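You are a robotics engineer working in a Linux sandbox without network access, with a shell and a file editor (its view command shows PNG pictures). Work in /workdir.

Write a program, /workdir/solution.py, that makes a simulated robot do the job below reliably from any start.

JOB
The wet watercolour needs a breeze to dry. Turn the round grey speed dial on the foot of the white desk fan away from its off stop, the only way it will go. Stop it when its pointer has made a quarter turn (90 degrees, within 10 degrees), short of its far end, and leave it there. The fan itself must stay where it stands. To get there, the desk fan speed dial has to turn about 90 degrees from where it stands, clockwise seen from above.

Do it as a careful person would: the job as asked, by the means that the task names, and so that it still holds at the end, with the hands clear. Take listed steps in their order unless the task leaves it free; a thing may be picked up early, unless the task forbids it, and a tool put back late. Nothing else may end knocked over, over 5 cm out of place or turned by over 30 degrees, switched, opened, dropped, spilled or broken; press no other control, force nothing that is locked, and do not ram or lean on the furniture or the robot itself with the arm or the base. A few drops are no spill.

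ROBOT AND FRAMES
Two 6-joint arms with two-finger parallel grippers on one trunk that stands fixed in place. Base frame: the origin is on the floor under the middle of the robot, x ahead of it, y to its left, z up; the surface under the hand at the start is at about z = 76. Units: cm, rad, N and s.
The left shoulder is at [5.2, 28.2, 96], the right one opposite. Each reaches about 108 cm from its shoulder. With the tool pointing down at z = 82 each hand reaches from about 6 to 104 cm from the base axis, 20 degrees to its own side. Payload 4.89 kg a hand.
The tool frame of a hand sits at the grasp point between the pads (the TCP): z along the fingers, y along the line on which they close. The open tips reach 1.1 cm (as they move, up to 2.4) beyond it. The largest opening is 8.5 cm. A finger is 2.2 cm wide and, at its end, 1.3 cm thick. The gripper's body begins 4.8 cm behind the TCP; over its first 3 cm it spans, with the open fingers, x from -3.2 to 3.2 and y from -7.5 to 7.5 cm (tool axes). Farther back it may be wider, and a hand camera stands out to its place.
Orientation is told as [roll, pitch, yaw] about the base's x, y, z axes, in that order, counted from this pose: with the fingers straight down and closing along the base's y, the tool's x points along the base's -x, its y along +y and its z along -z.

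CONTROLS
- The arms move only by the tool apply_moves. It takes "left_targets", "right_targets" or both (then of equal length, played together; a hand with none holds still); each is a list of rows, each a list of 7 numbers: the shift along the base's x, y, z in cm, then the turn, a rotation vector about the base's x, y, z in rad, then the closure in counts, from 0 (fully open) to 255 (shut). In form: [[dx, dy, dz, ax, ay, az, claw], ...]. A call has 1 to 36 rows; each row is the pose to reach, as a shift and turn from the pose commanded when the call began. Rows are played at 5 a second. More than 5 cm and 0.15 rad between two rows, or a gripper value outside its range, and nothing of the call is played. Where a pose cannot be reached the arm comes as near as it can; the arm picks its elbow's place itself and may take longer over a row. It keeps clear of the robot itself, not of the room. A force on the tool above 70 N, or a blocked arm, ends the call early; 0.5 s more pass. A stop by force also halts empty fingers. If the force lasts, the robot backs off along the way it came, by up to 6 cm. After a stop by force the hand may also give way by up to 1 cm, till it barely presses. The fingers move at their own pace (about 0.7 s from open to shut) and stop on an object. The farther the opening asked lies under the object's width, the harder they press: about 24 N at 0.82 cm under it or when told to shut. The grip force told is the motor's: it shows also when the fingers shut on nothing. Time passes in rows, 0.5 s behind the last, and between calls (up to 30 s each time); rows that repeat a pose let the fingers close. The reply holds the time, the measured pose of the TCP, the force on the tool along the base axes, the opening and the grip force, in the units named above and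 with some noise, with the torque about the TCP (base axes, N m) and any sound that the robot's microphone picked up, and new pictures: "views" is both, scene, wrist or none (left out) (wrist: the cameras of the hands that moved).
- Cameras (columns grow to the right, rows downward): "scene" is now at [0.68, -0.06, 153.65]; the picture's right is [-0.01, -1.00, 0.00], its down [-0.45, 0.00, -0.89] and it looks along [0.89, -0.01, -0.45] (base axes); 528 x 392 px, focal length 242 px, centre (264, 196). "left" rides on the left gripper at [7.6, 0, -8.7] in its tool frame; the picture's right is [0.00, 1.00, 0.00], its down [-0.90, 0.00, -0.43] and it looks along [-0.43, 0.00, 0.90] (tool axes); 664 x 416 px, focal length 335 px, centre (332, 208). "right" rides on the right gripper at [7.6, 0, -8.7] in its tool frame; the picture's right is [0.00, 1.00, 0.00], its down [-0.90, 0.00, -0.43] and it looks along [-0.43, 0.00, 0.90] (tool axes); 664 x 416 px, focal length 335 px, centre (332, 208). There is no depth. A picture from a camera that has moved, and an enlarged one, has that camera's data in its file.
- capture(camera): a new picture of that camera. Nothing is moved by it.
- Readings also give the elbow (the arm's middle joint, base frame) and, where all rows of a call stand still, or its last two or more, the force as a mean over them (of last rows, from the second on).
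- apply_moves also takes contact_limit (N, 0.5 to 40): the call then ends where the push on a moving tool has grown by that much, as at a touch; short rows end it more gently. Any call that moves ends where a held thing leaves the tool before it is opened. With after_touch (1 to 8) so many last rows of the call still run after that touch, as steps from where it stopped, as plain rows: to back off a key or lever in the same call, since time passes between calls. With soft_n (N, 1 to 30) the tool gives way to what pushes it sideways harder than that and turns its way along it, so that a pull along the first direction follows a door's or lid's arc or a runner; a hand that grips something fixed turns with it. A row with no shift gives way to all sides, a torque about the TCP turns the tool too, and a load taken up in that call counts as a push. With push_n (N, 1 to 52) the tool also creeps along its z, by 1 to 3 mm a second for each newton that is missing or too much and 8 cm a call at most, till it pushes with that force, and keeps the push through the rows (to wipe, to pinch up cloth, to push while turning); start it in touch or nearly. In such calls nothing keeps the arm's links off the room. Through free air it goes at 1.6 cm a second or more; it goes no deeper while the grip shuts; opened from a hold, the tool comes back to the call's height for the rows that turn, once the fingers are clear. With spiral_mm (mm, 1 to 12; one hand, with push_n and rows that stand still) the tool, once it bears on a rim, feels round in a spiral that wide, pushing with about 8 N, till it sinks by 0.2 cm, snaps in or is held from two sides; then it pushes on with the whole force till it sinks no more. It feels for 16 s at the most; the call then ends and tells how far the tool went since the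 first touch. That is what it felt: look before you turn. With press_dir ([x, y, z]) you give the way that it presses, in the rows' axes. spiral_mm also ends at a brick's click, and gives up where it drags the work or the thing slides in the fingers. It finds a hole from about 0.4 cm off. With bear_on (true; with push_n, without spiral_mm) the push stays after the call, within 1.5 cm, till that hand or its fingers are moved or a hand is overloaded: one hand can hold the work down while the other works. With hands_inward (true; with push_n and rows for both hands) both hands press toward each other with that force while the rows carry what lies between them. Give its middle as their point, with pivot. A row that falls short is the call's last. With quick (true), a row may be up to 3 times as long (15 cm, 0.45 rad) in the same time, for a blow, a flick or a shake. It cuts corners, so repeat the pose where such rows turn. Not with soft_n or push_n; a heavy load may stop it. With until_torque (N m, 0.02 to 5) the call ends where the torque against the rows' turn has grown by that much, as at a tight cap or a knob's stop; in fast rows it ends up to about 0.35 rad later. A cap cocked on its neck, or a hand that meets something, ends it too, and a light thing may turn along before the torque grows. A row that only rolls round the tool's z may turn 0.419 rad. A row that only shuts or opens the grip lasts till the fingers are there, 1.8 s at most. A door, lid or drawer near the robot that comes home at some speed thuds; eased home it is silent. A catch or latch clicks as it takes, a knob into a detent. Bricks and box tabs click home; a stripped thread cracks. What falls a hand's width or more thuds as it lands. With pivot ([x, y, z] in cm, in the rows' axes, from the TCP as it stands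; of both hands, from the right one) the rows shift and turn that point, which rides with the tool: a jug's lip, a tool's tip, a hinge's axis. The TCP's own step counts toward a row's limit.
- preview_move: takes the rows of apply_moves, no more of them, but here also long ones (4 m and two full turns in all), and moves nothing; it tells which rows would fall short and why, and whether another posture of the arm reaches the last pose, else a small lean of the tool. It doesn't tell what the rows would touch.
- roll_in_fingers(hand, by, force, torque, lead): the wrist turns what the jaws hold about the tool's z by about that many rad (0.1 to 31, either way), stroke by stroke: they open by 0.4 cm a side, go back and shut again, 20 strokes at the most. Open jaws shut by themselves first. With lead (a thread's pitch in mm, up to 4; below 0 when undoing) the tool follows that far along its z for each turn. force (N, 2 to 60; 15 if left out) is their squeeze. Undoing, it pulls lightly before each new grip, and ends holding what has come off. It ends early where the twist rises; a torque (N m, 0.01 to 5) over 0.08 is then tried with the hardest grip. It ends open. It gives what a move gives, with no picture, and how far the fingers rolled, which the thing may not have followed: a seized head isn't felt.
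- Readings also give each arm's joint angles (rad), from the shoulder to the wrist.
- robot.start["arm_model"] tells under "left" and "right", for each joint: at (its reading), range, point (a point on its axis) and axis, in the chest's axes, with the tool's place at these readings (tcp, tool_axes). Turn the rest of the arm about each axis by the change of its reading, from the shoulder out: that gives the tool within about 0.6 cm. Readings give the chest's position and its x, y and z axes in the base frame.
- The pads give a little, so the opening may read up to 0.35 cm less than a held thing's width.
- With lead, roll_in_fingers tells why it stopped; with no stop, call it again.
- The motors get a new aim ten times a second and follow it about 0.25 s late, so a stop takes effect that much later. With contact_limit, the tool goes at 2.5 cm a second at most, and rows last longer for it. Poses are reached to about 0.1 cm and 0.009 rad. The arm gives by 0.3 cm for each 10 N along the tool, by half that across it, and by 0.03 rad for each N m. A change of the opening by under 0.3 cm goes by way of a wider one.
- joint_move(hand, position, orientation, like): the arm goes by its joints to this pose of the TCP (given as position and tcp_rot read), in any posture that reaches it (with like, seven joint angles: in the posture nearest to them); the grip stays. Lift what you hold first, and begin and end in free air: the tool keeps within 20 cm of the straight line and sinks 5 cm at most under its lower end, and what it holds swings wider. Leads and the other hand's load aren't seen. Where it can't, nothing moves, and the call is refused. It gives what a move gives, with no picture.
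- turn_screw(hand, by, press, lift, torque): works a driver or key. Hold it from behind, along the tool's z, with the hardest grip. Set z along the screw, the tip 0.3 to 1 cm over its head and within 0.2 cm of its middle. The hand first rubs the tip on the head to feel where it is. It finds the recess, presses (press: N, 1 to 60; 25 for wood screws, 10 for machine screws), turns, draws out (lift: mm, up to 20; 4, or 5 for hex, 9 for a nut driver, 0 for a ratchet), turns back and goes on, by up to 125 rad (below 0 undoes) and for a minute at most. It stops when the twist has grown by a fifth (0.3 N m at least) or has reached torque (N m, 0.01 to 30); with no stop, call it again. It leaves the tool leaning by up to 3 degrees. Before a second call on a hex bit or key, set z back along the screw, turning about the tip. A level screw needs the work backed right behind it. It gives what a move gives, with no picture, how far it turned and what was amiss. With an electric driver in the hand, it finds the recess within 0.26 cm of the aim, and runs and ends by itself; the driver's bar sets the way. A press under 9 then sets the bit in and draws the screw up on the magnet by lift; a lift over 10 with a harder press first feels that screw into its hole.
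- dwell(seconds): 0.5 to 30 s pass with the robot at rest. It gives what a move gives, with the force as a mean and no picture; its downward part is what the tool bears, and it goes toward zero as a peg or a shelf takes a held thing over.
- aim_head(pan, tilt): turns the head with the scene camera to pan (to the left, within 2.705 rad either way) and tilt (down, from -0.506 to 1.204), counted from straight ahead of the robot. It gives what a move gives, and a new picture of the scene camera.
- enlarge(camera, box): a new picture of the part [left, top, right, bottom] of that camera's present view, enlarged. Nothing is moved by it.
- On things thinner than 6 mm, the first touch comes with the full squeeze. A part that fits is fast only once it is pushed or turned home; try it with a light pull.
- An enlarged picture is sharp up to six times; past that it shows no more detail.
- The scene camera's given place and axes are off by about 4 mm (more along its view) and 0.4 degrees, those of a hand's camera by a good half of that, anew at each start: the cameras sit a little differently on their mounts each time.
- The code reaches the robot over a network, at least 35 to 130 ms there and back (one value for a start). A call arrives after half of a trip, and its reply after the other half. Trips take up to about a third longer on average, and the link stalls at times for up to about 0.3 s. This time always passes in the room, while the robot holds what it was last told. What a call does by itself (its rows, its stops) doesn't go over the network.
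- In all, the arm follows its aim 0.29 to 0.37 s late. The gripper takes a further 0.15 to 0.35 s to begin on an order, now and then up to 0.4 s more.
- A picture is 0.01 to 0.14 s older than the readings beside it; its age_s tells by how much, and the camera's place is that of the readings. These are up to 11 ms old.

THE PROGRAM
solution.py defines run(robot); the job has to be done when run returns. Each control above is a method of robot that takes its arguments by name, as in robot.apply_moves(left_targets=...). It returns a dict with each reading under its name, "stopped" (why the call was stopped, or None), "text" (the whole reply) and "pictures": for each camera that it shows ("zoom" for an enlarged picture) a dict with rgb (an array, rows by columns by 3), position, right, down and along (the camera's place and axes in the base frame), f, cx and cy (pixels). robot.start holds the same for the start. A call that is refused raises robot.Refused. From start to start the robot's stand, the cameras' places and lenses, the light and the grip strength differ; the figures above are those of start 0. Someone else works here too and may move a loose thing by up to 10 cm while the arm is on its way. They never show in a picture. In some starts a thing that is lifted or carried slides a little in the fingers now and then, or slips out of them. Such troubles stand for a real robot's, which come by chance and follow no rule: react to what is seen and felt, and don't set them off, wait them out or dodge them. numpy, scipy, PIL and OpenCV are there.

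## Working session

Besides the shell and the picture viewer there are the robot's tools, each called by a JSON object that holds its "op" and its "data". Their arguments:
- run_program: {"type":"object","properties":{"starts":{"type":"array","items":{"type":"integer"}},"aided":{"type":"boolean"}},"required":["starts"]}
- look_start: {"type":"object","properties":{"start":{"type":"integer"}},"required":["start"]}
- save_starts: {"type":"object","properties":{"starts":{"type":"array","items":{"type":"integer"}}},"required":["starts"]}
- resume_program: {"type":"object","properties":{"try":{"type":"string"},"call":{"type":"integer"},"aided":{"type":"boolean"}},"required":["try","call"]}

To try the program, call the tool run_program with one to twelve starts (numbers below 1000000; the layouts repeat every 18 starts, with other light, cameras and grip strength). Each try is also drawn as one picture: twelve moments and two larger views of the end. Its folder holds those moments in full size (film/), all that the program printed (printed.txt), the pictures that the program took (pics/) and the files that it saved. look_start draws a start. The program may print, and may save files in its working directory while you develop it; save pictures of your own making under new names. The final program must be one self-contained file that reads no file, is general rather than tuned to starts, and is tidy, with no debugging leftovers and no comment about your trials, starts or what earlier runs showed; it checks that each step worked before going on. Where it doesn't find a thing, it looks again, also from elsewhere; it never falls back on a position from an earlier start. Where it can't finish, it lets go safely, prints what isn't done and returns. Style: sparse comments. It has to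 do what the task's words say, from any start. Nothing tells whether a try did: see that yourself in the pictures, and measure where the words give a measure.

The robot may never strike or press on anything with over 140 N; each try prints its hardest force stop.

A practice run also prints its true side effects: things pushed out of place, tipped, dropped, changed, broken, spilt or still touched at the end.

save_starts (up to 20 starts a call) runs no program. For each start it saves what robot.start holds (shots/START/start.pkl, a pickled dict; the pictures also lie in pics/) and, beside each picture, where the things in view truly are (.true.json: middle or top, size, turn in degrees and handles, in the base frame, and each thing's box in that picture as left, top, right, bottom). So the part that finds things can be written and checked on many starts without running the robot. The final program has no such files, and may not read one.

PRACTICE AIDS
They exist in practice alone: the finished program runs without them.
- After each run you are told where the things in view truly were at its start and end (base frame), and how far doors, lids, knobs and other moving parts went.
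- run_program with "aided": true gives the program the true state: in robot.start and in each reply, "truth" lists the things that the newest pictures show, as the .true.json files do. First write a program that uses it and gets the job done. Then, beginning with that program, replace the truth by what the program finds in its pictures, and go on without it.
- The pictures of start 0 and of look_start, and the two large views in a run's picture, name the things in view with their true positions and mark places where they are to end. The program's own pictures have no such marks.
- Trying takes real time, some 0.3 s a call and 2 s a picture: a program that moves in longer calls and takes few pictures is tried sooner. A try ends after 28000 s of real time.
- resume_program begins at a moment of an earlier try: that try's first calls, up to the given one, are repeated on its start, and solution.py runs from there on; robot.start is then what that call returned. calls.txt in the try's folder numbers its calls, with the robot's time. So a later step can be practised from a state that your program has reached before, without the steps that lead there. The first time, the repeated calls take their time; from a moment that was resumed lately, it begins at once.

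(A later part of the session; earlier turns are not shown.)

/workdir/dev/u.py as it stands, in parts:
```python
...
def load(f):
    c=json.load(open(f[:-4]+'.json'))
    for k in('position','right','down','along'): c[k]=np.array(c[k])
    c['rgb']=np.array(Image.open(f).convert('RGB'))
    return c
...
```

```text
truly, at the end (base frame, cm): desk fan speed dial middle [91.8, -0.1, 80.7], turned to 98.8 degrees (shut 0.0, open 120.0); desk fan vanes middle [93.3, 0.0, 97.2], turned to 70743.7 degrees (shut 0.0, open 180.0); desk fan middle [98.4, 0.0, 91.9], turned -90.0 degrees; graphite pencil middle [76.2, -2.0, 76.4], turned -178.0 degrees; eraser middle [77.5, 11.0, 76.6], turned -20.0 degrees; watercolour block middle [66.5, -1.5, 76.5], turned -93.0 degrees; yellow pen cap middle [73.1, -16.1, 76.7], turned -92.0 degrees; green pen cap middle [73.7, -19.2, 76.7], turned -91.0 degrees; yellow brush pen middle [68.0, -16.1, 76.6], turned -92.0 degrees; green brush pen middle [68.6, -19.3, 76.6], turned -91.0 degrees; blue pen cap middle [73.1, -22.2, 76.7], turned -94.0 degrees; blue brush pen middle [68.0, -22.1, 76.6], turned -94.0 degrees; black pen cap middle [73.7, -25.3, 76.7], turned -94.0 degrees; black brush pen middle [68.6, -25.1, 76.6], turned -94.0 degrees; desk fan cord middle [107.6, -11.5, 77.5]; desk fan plug middle [110.7, -17.0, 86.0], turned -90.0 degrees
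truly, parts that move: desk fan speed dial turns from 0 (shut) to 120 (open) degrees: 0 at the start, 0 to 98.8 on the way, 98.8 at the end; desk fan vanes turns from 0 (shut) to 180 (open) degrees: 0 at the start, 0 to 70743.7 on the way, 70743.7 at the end; supply box lid turns from 0 (shut) to 125 (open) degrees: -0 at the start, -0 to -0 on the way, -0 at the end
one), ('anes', [93.3, 0.0, 97.2], 10929.8), ('cord', [107.6, -11.5, 77.5], None), ('plug', [110.7, -17.0, 86.0], None)]
 26.2 err [ 0.21  0.11 -0.08] [0.   0.11 0.  ] F [-0.3, 1.0, -0.1] T [-0.01, -0.01, -0.01] w 4.71 0.1 None [] [('dial', [91.8, 0.0, 80.7], 44.3), ('anes', [93.3, 0.0, 97.2], 16275.7), (' fan', [98.4, 0.0, 91.9], None), ('cord', [107.6, -11.5, 77.5], None), ('plug', [110.7, -17.0, 86.0], None)]
 28.3 err [ 0.04  0.12 -0.24] [-0.06 -0.1  -0.04] F [0.1, -0.2, -0.1] T [0.02, 0.0, 0.01] w 4.71 0.0 None [] [('dial', [91.8, 0.0, 80.7], 44.3), (' fan', [98.4, 0.0, 91.9], None), ('anes', [93.3, 0.0, 97.2], 21646.5), ('cord', [107.6, -11.5, 77.5], None), ('plug', [110.7, -17.0, 86.0], None)]
 32.3 err [ 0.11  0.06 -0.03] [-0.06 -0.1  -0.04] F [0.7, -0.1, 0.6] T [-0.01, 0.01, -0.01] w 4.71 0.0 None [] [('dial', [91.8, 0.0, 80.7], 44.3), (' fan', [98.4, 0.0, 91.9], None), ('anes', [93.3, 0.0, 97.2], 31530.0), ('cord', [107.6, -11.5, 77.5], None), ('plug', [110.7, -17.0, 86.0], None)]
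 34.4 err [ 0.1   0.05 -0.05] [-0.12 -0.13 -0.13] F [0.2, 0.0, -0.1] T [0.07, 0.11, -0.02] w 3.13 23.0 None [] [('dial', [91.8, 0.0, 80.7], 44.3), (' fan', [98.4, 0.0, 91.9], None), ('anes', [93.3, 0.0, 97.2], 36874.7), ('cord', [107.6, -11.5, 77.5], None), ('plug', [110.7, -17.0, 86.0], None)]
 37.4 err [ 0.02 -0.08 -0.05] [ 0.12 -0.26  0.11] F [2.4, -2.4, 0.5] T [0.17, -0.09, 0.01] w 3.13 22.8 None ['heard: click'] [('dial', [91.8, -0.1, 80.7], 98.6), (' fan', [98.4, 0.0, 91.9], None), ('anes', [93.3, 0.0, 97.2], 44500.9), ('cord', [107.6, -11.5, 77.5], None), ('plug', [110.7, -17.0, 86.0], None)]
 39.4 err [ 0.04  0.12 -0.04] [0.08 0.15 0.07] F [0.6, -0.4, -0.4] T [0.01, -0.03, 0.01] w 4.66 0.2 None [] [('dial', [91.8, -0.1, 80.7], 98.8), (' fan', [98.4, 0.0, 91.9], None), ('anes', [93.3, 0.0, 97.2], 52786.1), ('cord', [107.6, -11.5, 77.5], None), ('plug', [110.7, -17.0, 86.0], None)]
 41.4 err [-0.19  0.08  0.  ] [ 0.06 -0.03  0.1 ] F [-0.2, -0.6, 0.4] T [0.01, 0.01, -0.02] w 4.66 0.1 None [] [('dial', [91.8, -0.1, 80.7], 98.8), (' fan', [98.4, 0.0, 91.9], None), ('anes', [93.3, 0.0, 97.2], 61156.9), ('cord', [107.6, -11.5, 77.5], None), ('plug', [110.7, -17.0, 86.0], None)]
 43.5 err [-0.15  0.08  0.28] [-0.19 -0.18 -0.19] F [1.0, 0.0, -0.5] T [0.01, -0.01, -0.01] w 4.66 0.1 None [] [('dial', [91.8, -0.1, 80.7], 98.8), ('anes', [93.3, 0.0, 97.2], 70031.9), (' fan', [98.4, 0.0, 91.9], None), ('cord', [107.6, -11.5, 77.5], None), ('plug', [110.7, -17.0, 86.0], None)]

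start 11: the program ran to its end; ended at 43 s after 30 calls; force stops 0; side effects: none; picture: runs/007_start11/film.png
truly, at the start (base frame, cm): desk fan speed dial middle [91.8, 5.0, 80.7], turned to 0.0 degrees (shut 0.0, open 120.0); blue brush pen middle [68.0, -17.1, 76.6], turned -94.0 degrees; black brush pen middle [68.6, -20.1, 76.6], turned -94.0 degrees; green brush pen middle [68.6, -14.3, 76.6], turned -91.0 degrees; yellow brush pen middle [68.0, -11.1, 76.6], turned -92.0 degrees; watercolour block middle [66.5, 3.5, 76.5], turned -93.0 degrees; blue pen cap middle [73.1, -17.2, 76.7], turned -94.0 degrees; eraser middle [77.5, 16.0, 76.6], turned -20.0 degrees; black pen cap middle [73.7, -20.3, 76.7], turned -94.0 degrees; green pen cap middle [73.7, -14.2, 76.7], turned -91.0 degrees; yellow pen cap middle [73.1, -11.1, 76.7], turned -92.0 degrees; red brush pen middle [61.1, -41.3, 76.5], turned -156.0 degrees; stained paper towel middle [71.3, -35.2, 76.4]; graphite pencil middle [76.2, 3.0, 76.4], turned -178.0 degrees
truly, at the end (base frame, cm): desk fan speed dial middle [91.8, 5.0, 80.7], turned to 97.5 degrees (shut 0.0, open 120.0); desk fan vanes middle [93.3, 5.0, 97.2], turned to 70717.3 degrees (shut 0.0, open 180.0); desk fan middle [98.4, 5.0, 91.9], turned -90.0 degrees; graphite pencil middle [76.2, 3.0, 76.4], turned -178.0 degrees; eraser middle [77.5, 16.0, 76.6], turned -20.0 degrees; watercolour block middle [66.5, 3.5, 76.5], turned -93.0 degrees; yellow pen cap middle [73.1, -11.1, 76.7], turned -92.0 degrees; green pen cap middle [73.7, -14.2, 76.7], turned -91.0 degrees; yellow brush pen middle [68.0, -11.1, 76.6], turned -92.0 degrees; blue pen cap middle [73.1, -17.2, 76.7], turned -94.0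 degrees; green brush pen middle [68.6, -14.3, 76.6], turned -91.0 degrees; blue brush pen middle [68.0, -17.1, 76.6], turned -94.0 degrees; black pen cap middle [73.7, -20.3, 76.7], turned -94.0 degrees; black brush pen middle [68.6, -20.1, 76.6], turned -94.0 degrees; desk fan cord middle [107.6, -6.5, 77.5]; desk fan plug middle [110.7, -12.0, 86.0], turned -90.0 degrees
truly, parts that move: desk fan speed dial turns from 0 (shut) to 120 (open) degrees: 0 at the start, 0 to 97.5 on the way, 97.5 at the end; desk fan vanes turns from 0 (shut) to 180 (open) degrees: 0 at the start, 0 to 70717.3 on the way, 70717.3 at the end; supply box lid turns from 0 (shut) to 125 (open) degrees: -0 at the start, -0 to -0 on the way, -0 at the end
, (' fan', [98.4, 5.0, 91.9], None), ('anes', [93.3, 5.0, 97.2], 11408.9), ('cord', [107.6, -6.5, 77.5], None), ('plug', [110.7, -12.0, 86.0], None)]
 25.4 err [0.1  0.01 0.13] [-0.    0.11 -0.  ] F [0.5, 0.6, -0.5] T [0.03, 0.01, 0.0] w 4.63 0.1 None [] [('dial', [91.8, 5.0, 80.7], 49.3), ('anes', [93.3, 5.0, 97.2], 16628.8), (' fan', [98.4, 5.0, 91.9], None), ('cord', [107.6, -6.5, 77.5], None), ('plug', [110.7, -12.0, 86.0], None)]
 27.5 err [0.02 0.03 0.02] [0.06 0.02 0.08] F [-0.9, 0.1, -0.5] T [0.02, 0.0, 0.0] w 4.63 0.1 None [] [('dial', [91.8, 5.0, 80.7], 49.4), (' fan', [98.4, 5.0, 91.9], None), ('anes', [93.3, 5.0, 97.2], 21873.5), ('cord', [107.6, -6.5, 77.5], None), ('plug', [110.7, -12.0, 86.0], None)]
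 31.4 err [-0.01 -0.03  0.03] [0.06 0.02 0.08] F [0.8, 0.2, 0.8] T [-0.01, 0.01, 0.01] w 4.63 0.0 None [] [('dial', [91.8, 5.0, 80.7], 49.6), (' fan', [98.4, 5.0, 91.9], None), ('anes', [93.3, 5.0, 97.2], 31706.4), ('cord', [107.6, -6.5, 77.5], None), ('plug', [110.7, -12.0, 86.0], None)]
 33.5 err [-0.01 -0.04  0.03] [0.06 0.02 0.08] F [-0.9, -0.2, 0.9] T [-0.04, -0.03, 0.01] w 3.17 28.5 None [] [('dial', [91.8, 5.0, 80.7], 49.6), (' fan', [98.4, 5.0, 91.9], None), ('anes', [93.3, 5.0, 97.2], 36925.1), ('cord', [107.6, -6.5, 77.5], None), ('plug', [110.7, -12.0, 86.0], None)]
 36.4 err [-0.03 -0.04  0.02] [ 0.16 -0.2   0.05] F [1.1, 0.5, 0.3] T [0.26, -0.08, -0.01] w 3.17 27.9 None ['heard: click'] [('dial', [91.8, 5.0, 80.7], 97.5), (' fan', [98.4, 5.0, 91.9], None), ('anes', [93.3, 5.0, 97.2], 44268.3), ('cord', [107.6, -6.5, 77.5], None), ('plug', [110.7, -12.0, 86.0], None)]
 38.6 err [-0.03 -0.04  0.02] [ 0.16 -0.2   0.05] F [-0.5, -0.3, -0.3] T [0.0, 0.01, 0.01] w 4.67 0.0 None [] [('dial', [91.8, 5.0, 80.7], 97.5), (' fan', [98.4, 5.0, 91.9], None), ('anes', [93.3, 5.0, 97.2], 53215.6), ('cord', [107.6, -6.5, 77.5], None), ('plug', [110.7, -12.0, 86.0], None)]
 40.5 err [-0.06 -0.01  0.  ] [ 0.16 -0.2   0.05] F [0.4, 0.1, 0.0] T [-0.03, 0.02, 0.02] w 4.67 0.0 None [] [('dial', [91.8, 5.0, 80.7], 97.5), (' fan', [98.4, 5.0, 91.9], None), ('anes', [93.3, 5.0, 97.2], 61379.4), ('cord', [107.6, -6.5, 77.5], None), ('plug', [110.7, -12.0, 86.0], None)]
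 42.6 err [-0.02 -0.01  0.08] [-0.19 -0.01 -0.13] F [0.6, -0.3, -0.3] T [-0.02, 0.01, 0.01] w 4.67 0.1 None [] [('dial', [91.8, 5.0, 80.7], 97.5), ('anes', [93.3, 5.0, 97.2], 70047.3), (' fan', [98.4, 5.0, 91.9], None), ('cord', [107.6, -6.5, 77.5], None), ('plug', [110.7, -12.0, 86.0], None)]

start 12: the program ran to its end; ended at 44 s after 30 calls; force stops 0; side effects: none; picture: runs/007_start12/film.png
truly, at the start (base frame, cm): desk fan speed dial middle [91.8, 0.0, 80.7], turned to 0.0 degrees (shut 0.0, open 120.0); blue brush pen middle [68.0, -22.1, 76.6], turned -94.0 degrees; green brush pen middle [68.6, -19.3, 76.6], turned -91.0 degrees; black brush pen middle [68.6, -25.1, 76.6], turned -94.0 degrees; yellow brush pen middle [68.0, -16.1, 76.6], turned -92.0 degrees; blue pen cap middle [73.1, -22.2, 76.7], turned -94.0 degrees; eraser middle [77.5, 11.0, 76.6], turned -20.0 degrees; green pen cap middle [73.7, -19.2, 76.7], turned -91.0 degrees; yellow pen cap middle [73.1, -16.1, 76.7], turned -92.0 degrees; black pen cap middle [73.7, -25.3, 76.7], turned -94.0 degrees; watercolour block middle [66.5, -1.5, 76.5], turned -93.0 degrees; desk fan vanes middle [93.3, 0.0, 97.2], turned to 0.0 degrees (shut 0.0, open 180.0); stained paper towel middle [71.3, -40.2, 76.4]; red brush pen middle [61.1, -46.3, 76.5], turned -156.0 degrees; set square middle [86.2, -39.3, 78.5], turned -87.0 degrees; graphite pencil middle [76.2, -2.0, 76.4], turned -178.0 degrees
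truly, at the end (base frame, cm): desk fan speed dial middle [91.7, -0.1, 80.7], turned to 94.7 degrees (shut 0.0, open 120.0); desk fan vanes middle [93.3, 0.0, 97.2], turned to 45248.0 degrees (shut 0.0, open 180.0); graphite pencil middle [76.2, -2.0, 76.4], turned -178.0 degrees; desk fan middle [98.4, 0.0, 91.9], turned -90.0 degrees; eraser middle [77.5, 11.0, 76.6], turned -20.0 degrees; watercolour block middle [66.5, -1.5, 76.5], turned -93.0 degrees; yellow pen cap middle [73.1, -16.1, 76.7], turned -92.0 degrees; green pen cap middle [73.7, -19.2, 76.7], turned -91.0 degrees; yellow brush pen middle [68.0, -16.1, 76.6], turned -92.0 degrees; green brush pen middle [68.6, -19.3, 76.6], turned -91.0 degrees; blue pen cap middle [73.1, -22.2, 76.7], turned -94.0 degrees; blue brush pen middle [68.0, -22.1, 76.6], turned -94.0 degrees; black pen cap middle [73.7, -25.3, 76.7], turned -94.0 degrees; black brush pen middle [68.6, -25.1, 76.6], turned -94.0 degrees; desk fan cord middle [107.6, -11.5, 77.5]; desk fan plug middle [110.7, -17.0, 86.0], turned -90.0 degrees
truly, parts that move: desk fan speed dial turns from 0 (shut) to 120 (open) degrees: 0 at the start, 0 to 94.7 on the way, 94.7 at the end; desk fan vanes turns from 0 (shut) to 180 (open) degrees: 0 at the start, 0 to 45248 on the way, 45248 at the end; supply box lid turns from 0 (shut) to 125 (open) degrees: -0 at the start, -0 to -0 on the way, -0 at the end
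.9], None), ('anes', [93.3, 0.0, 97.2], 11156.7), ('cord', [107.6, -11.5, 77.5], None), ('plug', [110.7, -17.0, 86.0], None)]
 26.2 err [ 0.01  0.18 -0.16] [ 0.09 -0.01  0.07] F [0.7, -0.3, -1.3] T [-0.03, 0.01, -0.04] w 4.72 0.1 None [] [('dial', [91.8, 0.0, 80.7], 46.0), ('anes', [93.3, 0.0, 97.2], 16527.9), (' fan', [98.4, 0.0, 91.9], None), ('cord', [107.6, -11.5, 77.5], None), ('plug', [110.7, -17.0, 86.0], None)]
 28.4 err [-0.11  0.1   0.16] [0.09 0.04 0.08] F [-0.9, -0.3, 0.1] T [0.01, 0.03, 0.01] w 4.72 0.0 None [] [('dial', [91.8, 0.0, 80.7], 46.0), (' fan', [98.4, 0.0, 91.9], None), ('anes', [93.3, 0.0, 97.2], 21949.1), ('cord', [107.6, -11.5, 77.5], None), ('plug', [110.7, -17.0, 86.0], None)]
 32.3 err [-0.11  0.04 -0.16] [0.09 0.04 0.08] F [0.1, -0.1, 1.0] T [-0.01, 0.0, 0.01] w 4.72 0.1 None [] [('dial', [91.8, 0.0, 80.7], 46.0), (' fan', [98.4, 0.0, 91.9], None), ('anes', [93.3, 0.0, 97.2], 31958.5), ('cord', [107.6, -11.5, 77.5], None), ('plug', [110.7, -17.0, 86.0], None)]
 34.5 err [-0.11 -0.05 -0.17] [0.06 0.02 0.04] F [2.7, -4.2, 1.1] T [0.27, 0.16, -0.01] w 3.13 36.9 None [] [('dial', [91.8, 0.0, 80.7], 46.2), (' fan', [98.4, 0.0, 91.9], None), ('anes', [93.3, 0.0, 97.2], 37328.4), ('cord', [107.6, -11.5, 77.5], None), ('plug', [110.7, -17.0, 86.0], None)]
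 37.5 err [-0.15 -0.03 -0.14] [ 0.22 -0.23  0.31] F [-3.1, 2.1, 0.7] T [0.02, 0.05, -0.03] w 3.13 37.2 None ['heard: click'] [('dial', [91.7, -0.1, 80.7], 94.7), (' fan', [98.4, 0.0, 91.9], None), ('anes', [93.3, 0.0, 97.2], 44326.2), ('cord', [107.6, -11.5, 77.5], None), ('plug', [110.7, -17.0, 86.0], None)]
 39.5 err [-0.07 -0.14 -0.13] [ 0.22 -0.23  0.19] F [-0.7, 0.1, 0.1] T [-0.02, -0.04, 0.01] w 4.68 0.0 None [] [('dial', [91.7, -0.1, 80.7], 94.7), (' fan', [98.4, 0.0, 91.9], None), ('anes', [93.3, 0.0, 97.2], 45222.8), ('cord', [107.6, -11.5, 77.5], None), ('plug', [110.7, -17.0, 86.0], None)]
 41.5 err [ 0.02 -0.01 -0.08] [ 0.08  0.09 -0.3 ] F [-0.4, 0.4, 0.2] T [0.01, 0.01, 0.01] w 4.68 0.0 None [] [('dial', [91.7, -0.1, 80.7], 94.7), (' fan', [98.4, 0.0, 91.9], None), ('anes', [93.3, 0.0, 97.2], 45248.0), ('cord', [107.6, -11.5, 77.5], None), ('plug', [110.7, -17.0, 86.0], None)]
 43.6 err [-0.16 -0.04 -0.22] [-0.   -0.12 -0.  ] F [-0.1, 0.2, -0.4] T [0.02, -0.02, -0.01] w 4.68 0.0 None [] [('dial', [91.7, -0.1, 80.7], 94.7), ('anes', [93.3, 0.0, 97.2], 45248.0), (' fan', [98.4, 0.0, 91.9], None), ('cord', [107.6, -11.5, 77.5], None), ('plug', [110.7, -17.0, 86.0], None)]
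```

```bash
cd /workdir; ls runs/007_start1/; python3 - <<'E'
import pickle,numpy as np,cv2
from PIL import Image
rows=[]
for s in (1,3,5,8,10,12):
    log=pickle.load(open(f'runs/007_start{s}/log.pkl','rb'))
    if s==1: print([(l['tag'],l['truth'] and l['truth']['now']) for l in log])
    rows.append(np.hstack([cv2.resize(log[i]['zoom']['rgb'],(332,208),interpolation=cv2.INTER_AREA) for i in (0,1,3,7,11)]))
Image.fromarray(np.vstack(rows)).save('dev/a.png')
log=pickle.load(open(f'runs/007_start4/log.pkl','rb'))
Image.fromarray(np.vstack([np.hstack([log[i][k]['rgb'] for i,k in r]) for r in ([(1,'full'),(3,'full')],[(8,'zoom'),(9,'zoom')],[(10,'zoom'),(11,'zoom')])])).save('dev/b.png')
E
```

```text
calls.txt
film
film.png
log.pkl
pics
printed.txt
solution.py
[('scene', 0.0), ('far', 0.0), ('near-', 0.0), ('near+', 0.0), ('pre', 0.0), ('in', 0.0), ('out', 60.5), ('near0', 60.4), ('pre', 60.3), ('in', 60.3), ('out', 92.3), ('near0', 92.3)]
```

View /workdir/dev/a.png

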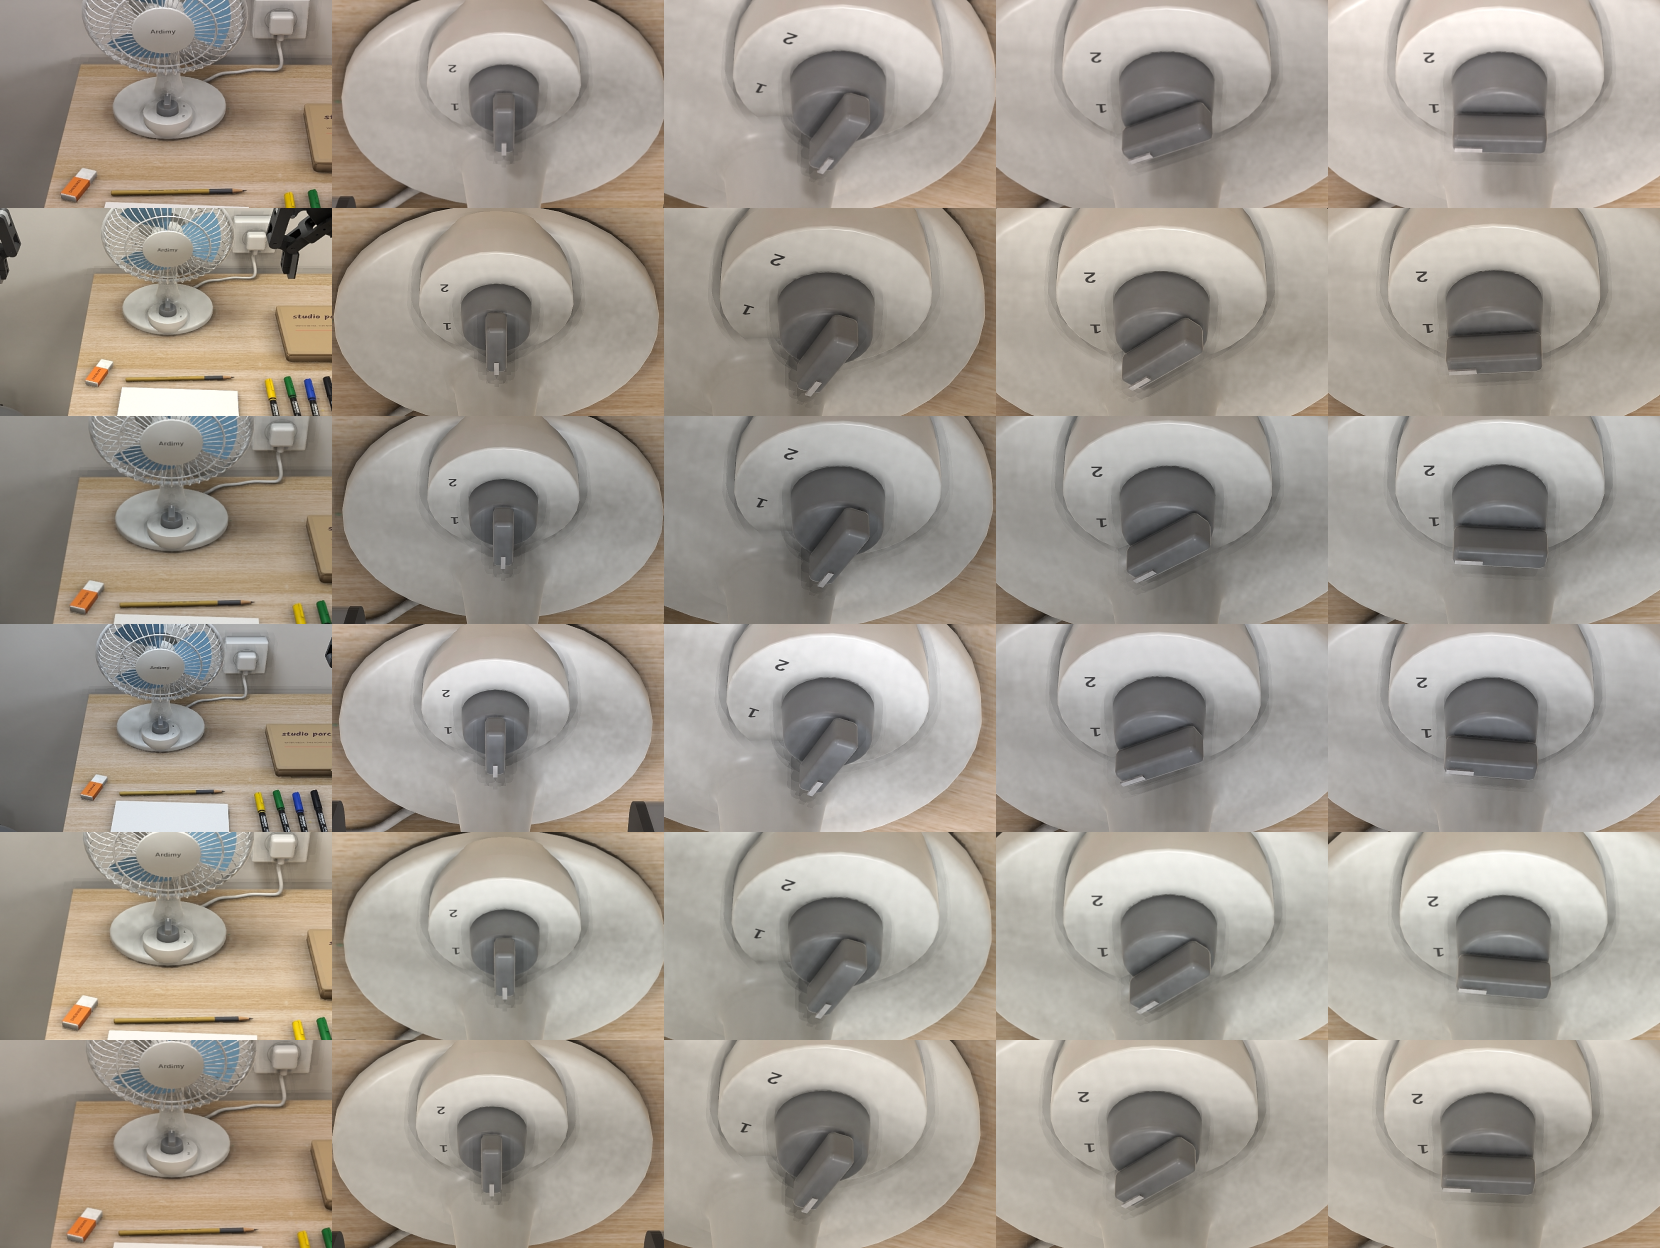

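View /workdir/dev/b.png

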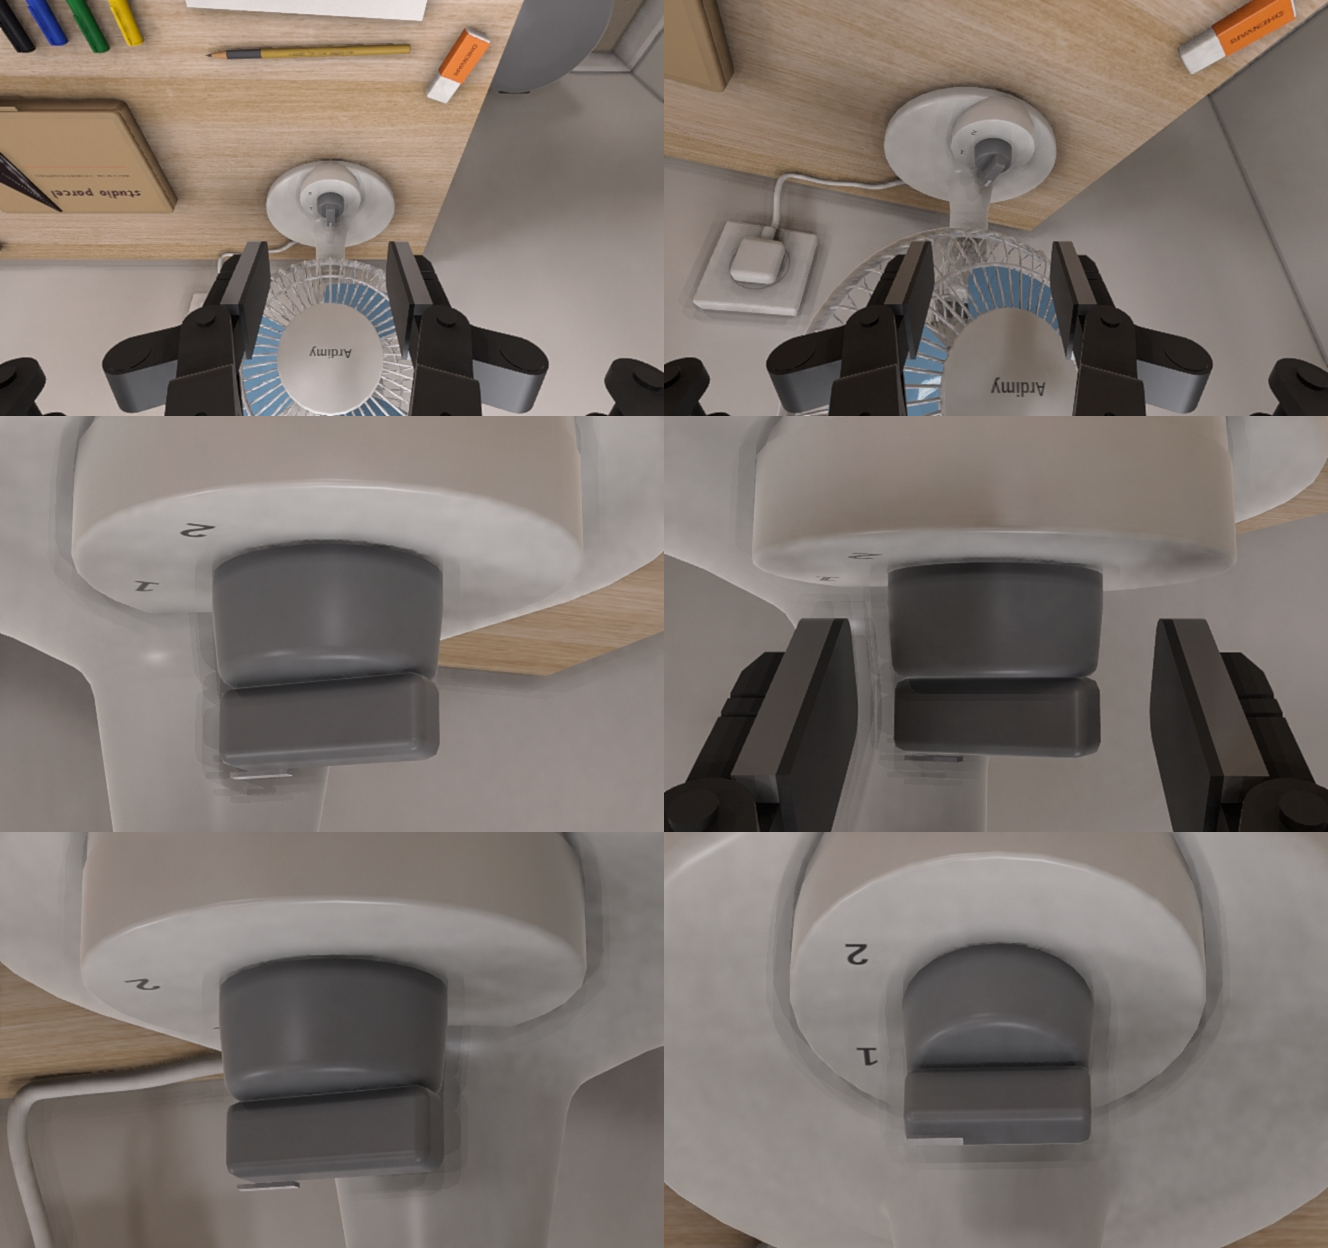

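```bash
cd /workdir; cat > dev/vision.py <<'E'
import cv2
import numpy as np
from scipy.ndimage import gaussian_filter1d, map_coordinates, maximum_filter
from scipy.optimize import least_squares
from scipy.spatial.transform import Rotation

# Lengths in cm, angles in degrees. The dial's frame is the middle of its base.
DESK_Z = 76.0
DIAL_OVER_DESK = 3.6
BODY_PROFILE = ((1.6, 0.0), (1.53, 1.3), (1.48, 1.43), (1.38, 1.5))  # radius, height
RIB_HALF, RIB_MIDDLE, RIB_ROUND = np.array([1.5, 0.45, 0.55]), 2.05, 0.15
HUB = np.array([1.0, 0.0, 17.6])
MARK_ANGLES = (60.0, 120.0)


def yaw(degrees):
    return Rotation.from_euler("z", degrees, degrees=True).as_matrix()


def ring(radius, height, degrees):
    a = np.radians(np.asarray(degrees, float))
    return np.stack([radius * np.cos(a), radius * np.sin(a), np.full_like(a, height)], -1)


def wrap(degrees, period=360.0):
    return (degrees + period / 2) % period - period / 2


def rib_points():
    corners = np.array([[x, y, z] for x in (-1, 1) for y in (-1, 1) for z in (-1, 1)])
    ball = np.vstack([ring(np.cos(e), np.sin(e), range(0, 360, 30)) for e in np.radians(range(-90, 91, 30))])
    points = (corners * (RIB_HALF - RIB_ROUND))[:, None] + RIB_ROUND * ball
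    return points.reshape(-1, 3) + [0, 0, RIB_MIDDLE]


BODY = np.vstack([ring(r, z, range(0, 360, 6)) for r, z in BODY_PROFILE])
RIB = rib_points()


class View:
    """A picture and its camera. mount is the camera's small error: shift (cm) and turn (rad)."""

    def __init__(self, picture):
        self.rgb = np.asarray(picture["rgb"], np.float32)
        self.position = np.asarray(picture["position"], float)
        self.axes = np.array([picture[k] for k in ("right", "down", "along")], float)
        self.f = picture["f"]
        self.centre = np.array([picture["cx"], picture["cy"]], float)
        self.size = np.array(self.rgb.shape[1::-1])
        logs = np.log(cv2.GaussianBlur(self.rgb, (0, 0), 0.7) + 8)
        self.light = logs.mean(2)
        self.warmth = logs[..., 0] - logs[..., 2]

    def project(self, points, mount=None):
        q = (np.asarray(points) - self.position) @ self.axes.T
        if mount is not None:
            q = q + mount[:3] + np.cross(mount[3:], q)
        return self.centre + self.f * q[..., :2] / np.maximum(q[..., 2:], 1e-3)

    def sample(self, layer, pixels):
        where = [pixels[..., 1] - 0.5, pixels[..., 0] - 0.5]
        return map_coordinates(layer, where, order=1, cval=np.nan)

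    def scale(self, point):
        return self.f / ((point - self.position) @ self.axes[2])

    def bearing(self, point):
        d = point - self.position
        return np.degrees(np.arctan2(d[1], d[0]))


def dial_likeness(view, places, mount=None):
    """Scores places for a grey knob on an evenly white boss and foot."""
    turn = yaw(view.bearing(places.mean(0))).T

    def look(points):
        pixels = view.project(places[:, None] + points @ turn, mount)
        return view.sample(view.light, pixels), view.sample(view.warmth, pixels)

    knob, knob_tint = look(np.vstack([ring(0.9, 0.7, range(0, 360, 60)), [[0, 0, 0.7]]]))
    boss, boss_tint = look(ring(2.6, 0, range(90, 271, 30)))
    foot, foot_tint = look(ring(5.2, -1.8, [65, 85, 275, 295]))
    dark = knob.mean(1)
    contrast = np.minimum(np.sort(boss, 1)[:, :3].mean(1), foot.mean(1) + 0.2) - dark
    tint = np.hstack([knob_tint, boss_tint, foot_tint]).std(1)
    uneven = knob.std(1) + boss.std(1) + foot.std(1)
    score = np.minimum(contrast, 1.6 - contrast) - 2 * tint - 0.5 * uneven
    return np.nan_to_num(score, nan=-9)


def vane_share(view, place):
    """Share of blue in the ring round the hub, where the vanes would show."""
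    disc = np.vstack([ring(r, 0, range(0, 360, 10)) for r in (5, 6, 7)])[:, [2, 0, 1]]
    tint = view.sample(view.warmth, view.project(place + HUB + disc))
    hub = view.sample(view.warmth, view.project(place + HUB + 0.25 * disc - [4, 0, 0]))
    return float(np.mean(tint < np.median(hub) - 0.15))


def candidates(view, middle, half, step, count, mount=None):
    xs, ys = (np.arange(-h, h + step, step) for h in half)
    grid = np.stack(np.meshgrid(xs, ys, [0.0], indexing="ij"), -1)[:, :, 0] + middle
    score = dial_likeness(view, grid.reshape(-1, 3), mount).reshape(grid.shape[:2])
    peak = score == maximum_filter(score, int(4 / step) | 1)
    order = np.argsort(-score[peak])[:count]
    return list(zip(grid[peak][order], score[peak][order]))


def placed(points, pose):
    return points @ yaw(pose[3]).T + pose[:3]


def outline(view, pose, mount, with_rib=True):
    """Model points on the dial's outline in this view, and their outward normals."""
    parts = []
    for points in (BODY, RIB):
        pixels = view.project(placed(points, pose), mount).astype(np.float32)
        hull = cv2.convexHull(pixels, returnPoints=False)[:, 0]
        parts.append((points[hull], pixels[hull]))
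    scale = view.scale(pose[:3])
    model, normals = [], []
    for (points, pixels), (_, other) in zip(parts, parts[::-1] if with_rib else parts[1:]):
        sides = np.roll(pixels, -1, 0) - pixels
        lengths = np.linalg.norm(sides, axis=1) + 1e-9
        ends = np.cumsum(lengths)
        along = np.arange(0, ends[-1], 0.1 * scale)
        i = np.searchsorted(ends, along, side="right")
        t = (1 - (ends[i] - along) / lengths[i])[:, None]
        point = points[i] * (1 - t) + points[(i + 1) % len(points)] * t
        pixel = pixels[i] + sides[i] * t
        normal = sides[i][:, ::-1] * [1, -1] / lengths[i, None]
        normal *= np.sign(((pixel - pixels.mean(0)) * normal).sum(1))[:, None]
        if with_rib:
            keep = [cv2.pointPolygonTest(other, tuple(map(float, p)), True) < -0.08 * scale for p in pixel]
        else:
            keep = point[:, 2] < 1.0
        model.append(point[keep])
        normals.append(normal[keep])
    return np.vstack(model), np.vstack(normals)


def find_edges(view, pixels, normals, reach, blur):
    """The strongest dark-to-light step along each normal: its place and its height."""
    steps = np.arange(-int(reach) - 3, int(reach) + 4)
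    profile = view.sample(view.light, pixels[:, None] + steps[:, None] * normals[:, None])
    slope = np.nan_to_num(gaussian_filter1d(profile, blur, axis=1, order=1, mode="nearest"))
    weighted = slope * (1 - 0.5 * (steps / steps[-1]) ** 2)
    k = weighted[:, 1:-1].argmax(1) + 1
    a, b, c = (slope[np.arange(len(k)), k + j] for j in (-1, 0, 1))
    offset = steps[k] + np.clip(0.5 * (c - a) / np.maximum(2 * b - a - c, 1e-6), -1, 1)
    return pixels + offset[:, None] * normals, b * blur * 2.5


def fit(views, pose, mount, reaches, free, with_rib=True):
    """Fits the outline to the pictures. free indexes x, y, z, rib angle and the six of the mount."""
    state = np.concatenate([pose, mount])
    prior = np.concatenate([pose, np.zeros(6)])
    spread = np.array([9, 9, 1, 90, 0.2, 0.2, 0.3, 0.004, 0.004, 0.004])
    free = list(free)
    for reach in reaches:
        matches = []
        for view in views:
            model, normals = outline(view, state[:4], state[4:], with_rib)
            scale = view.scale(state[:3])
            pixels = view.project(placed(model, state[:4]), state[4:])
            edges, height = find_edges(view, pixels, normals, reach * scale, max(1.0, 0.02 * scale))
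            matches.append((view, model, normals / scale, edges, np.clip(height / 0.15, 0, 1)))

        def misses(s):
            return np.concatenate([((v.project(placed(m, s[:4]), s[4:]) - e) * n).sum(1) for v, m, n, e, _ in matches])

        def residuals(values):
            s = state.copy()
            s[free] = values
            soft = reach / 5
            robust = np.arcsinh(misses(s) / soft) * soft
            return np.concatenate([robust * strength / 0.05, ((s - prior) / spread)[free]])

        strength = np.concatenate([m[4] for m in matches])
        state[free] = least_squares(residuals, state[free], x_scale=spread[free], max_nfev=12).x
    agreed = np.mean((np.abs(misses(state)) < 0.05) & (strength > 0.4))
    return state[:4], state[4:], agreed


def rib_angle(view, place, mount):
    def support(angle):
        pose = np.append(place, angle)
        model, normals = outline(view, pose, mount)
        pixels = view.project(placed(model, pose), mount)
        gap = 0.08 * view.scale(place) * normals
        step = view.sample(view.light, pixels + gap) - view.sample(view.light, pixels - gap)
        return np.clip(np.nan_to_num(step), -0.3, 0.3).mean()

    return max(np.arange(-90.0, 90.0, 4.0), key=support)


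def fan_heading(view, place, mount):
    """Direction of the off position, from the two figures printed round the dial; None if unseen."""
    step = 0.5
    angles = view.bearing(place) + np.arange(35, 325, step)
    polar = np.stack([view.sample(view.light, view.project(place + ring(r, 0, angles), mount))
                      for r in np.arange(2.2, 2.9, 0.03)])
    polar = np.nan_to_num(polar, nan=0).astype(np.float32)
    paper = cv2.morphologyEx(polar, cv2.MORPH_CLOSE, np.ones((1, int(22 / step) | 1), np.uint8))
    ink = np.maximum(paper - polar - 0.12, 0).mean(0)
    blobs = gaussian_filter1d(ink, 4 / step)
    gap = int((MARK_ANGLES[1] - MARK_ANGLES[0]) / step)
    pairs = np.minimum(blobs[:-gap], blobs[gap:])
    k = int(pairs.argmax())
    if pairs[k] < 0.01:
        return None
    found = [np.average(angles, weights=ink * (np.abs(angles - angles[j]) < 12)) for j in (k, k + gap)]
    return wrap(np.mean(found) + np.mean(MARK_ANGLES))


def measure(view, near, mount):
    """Pose of the dial in one enlarged picture, and the share of its outline that agrees."""
    place, _ = candidates(view, near, (2.5, 2.5), 0.1, 1, mount)[0]
    pose, _, _ = fit([view], np.append(place, 0), mount, (0.7, 0.4, 0.2), (0, 1), with_rib=False)
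    pose[3] = rib_angle(view, pose[:3], mount)
    pose, _, agreed = fit([view], pose, mount, (0.2, 0.12, 0.08), (0, 1, 3))
    return pose, agreed
E
cat > dev/t1.py <<'E'
import sys,pickle,time;sys.path.insert(0,'dev')
from vision import *
from PIL import Image
np.set_printoptions(precision=2,suppress=True,linewidth=200)
Z=np.zeros(6)
tiles=[]
def draw(v,pose,m):
    im=v.rgb.astype(np.uint8).copy()
    mo,n=outline(v,pose,m)
    for p in v.project(placed(mo,pose),m): cv2.circle(im,(int((p[0]-.5)*16),int((p[1]-.5)*16)),16,(255,0,0),-1,cv2.LINE_AA,4)
    return im[40:380,170:500]
for s in range(1,13):
    log=pickle.load(open(f'runs/007_start{s}/log.pkl','rb'))
    out=[]
    for i in (1,2,3,7,11):
        l=log[i];v=View(l['zoom']);d=np.array(l['truth']['pivot'])
        t=time.time()
        pose,ag=measure(v,d+[.5,-.5,0],Z)
        h=fan_heading(v,pose[:3],Z)
        out.append('%s %5.1f %.2f h%s'%(pose[:2]-d[:2],wrap(-pose[3]-l['truth']['now'],180),ag,'%.1f'%h if h is not None else None))
        if s in(1,5,8): tiles.append(draw(v,pose,Z))
    print(s,' | '.join(out),'%.2f'%(time.time()-t))
Image.fromarray(np.vstack([np.hstack(tiles[i*5:i*5+5]) for i in range(3)])).save('dev/a.png')
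E
python3 dev/t1.py
```

```text
1 [-0.16  0.2 ] -25.6 0.80 h0.0 | [-0.06  0.15]   0.5 0.97 h-1.4 | [-0.24  0.12]  15.4 0.86 h0.3 | [-0.16  0.13]  15.7 0.73 h0.3 | [-0.15  0.14]  11.4 0.83 h0.2 0.14
2 [-0.24 -0.08] -29.8 0.66 h-0.6 | [-0.14 -0.02]   1.3 0.69 h-2.1 | [-0.1  -0.13]  14.2 0.75 h-0.6 | [-0.11 -0.07]  -2.2 0.77 h-0.6 | [-0.15 -0.07]  18.5 0.78 h-0.8 0.14
3 [ 0.6 -0.1]  25.8 0.84 h0.4 | [ 0.38 -0.22]   0.3 0.88 h-1.3 | [0.49 0.06]  16.9 0.84 h0.7 | [ 0.46 -0.06]   1.1 0.83 h0.8 | [ 0.41 -0.04]   4.4 0.90 h1.2 0.13
4 [ 0.11 -0.04] -26.1 0.75 h-0.5 | [ 0.03 -0.02]   1.2 0.93 h-2.0 | [0.2  0.03]  15.2 0.76 h-0.3 | [ 0.12 -0.02]  -1.2 0.84 h-0.3 | [0.11 0.  ]  13.7 0.81 h-0.4 0.13
5 [-0.36  0.17] -29.7 0.74 h-0.3 | [-0.08  0.19]   1.5 0.71 h-2.0 | [-0.29  0.11]  14.4 0.77 h-0.6 | [-0.23  0.14]  -2.5 0.76 h-0.6 | [-0.2   0.17]  15.6 0.76 h-0.5 0.14
6 [-0.58 -0.15] -20.6 0.76 h-0.1 | [-0.49  0.06]   2.1 0.61 h-2.3 | [-0.45 -0.25]  13.2 0.66 h-1.1 | [-0.57 -0.06]  27.5 0.67 h-0.4 | [-0.56 -0.1 ]  23.0 0.70 h-0.7 0.14
7 [0.53 0.04] -26.3 0.85 h0.2 | [ 0.42 -0.17]   0.2 0.96 h-1.3 | [0.43 0.24]  16.4 0.88 h0.5 | [0.47 0.02]   1.1 0.91 h0.7 | [0.44 0.02]   3.8 0.91 h0.9 0.13
8 [-0.26 -0.19] -29.4 0.78 h0.2 | [-0.12 -0.17] -28.4 0.68 h-2.4 | [ 0.04 -0.14]  10.9 0.64 h-1.4 | [-0.08 -0.17]  -6.6 0.65 h-1.3 | [-0.05 -0.12]  23.1 0.66 h-1.3 0.14
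9 [0.44 0.15] -24.4 0.82 h0.4 | [ 0.51 -0.06]  -0.1 0.96 h-1.0 | [0.25 0.25]  16.0 0.87 h0.8 | [0.42 0.12]   0.5 0.88 h0.7 | [0.42 0.12]   4.8 0.97 h1.0 0.13
10 [0.54 0.22] -26.2 0.84 h0.4 | [0.53 0.  ]  -0.2 0.97 h-1.0 | [0.42 0.36]  16.0 0.84 h0.7 | [0.46 0.21]  -1.3 0.92 h0.8 | [0.44 0.27]  -0.2 0.91 h1.2 0.13
11 [-0.06  0.03]   2.3 0.90 h-0.3 | [-0.09  0.11]   0.3 0.98 h-1.7 | [0.   0.05]  15.6 0.88 h-0.1 | [-0.06  0.06]  -1.4 0.92 h-0.0 | [-0.05  0.04]  11.4 0.84 h-0.0 0.14
12 [-0.25 -0.32] -19.4 0.75 h0.0 | [-0.17 -0.23]   1.4 0.65 h-2.2 | [-0.02 -0.36]  13.9 0.73 h-0.5 | [-0.12 -0.3 ]  -3.1 0.73 h-0.4 | [-0.08 -0.24]  17.1 0.71 h-0.3 0.17
```

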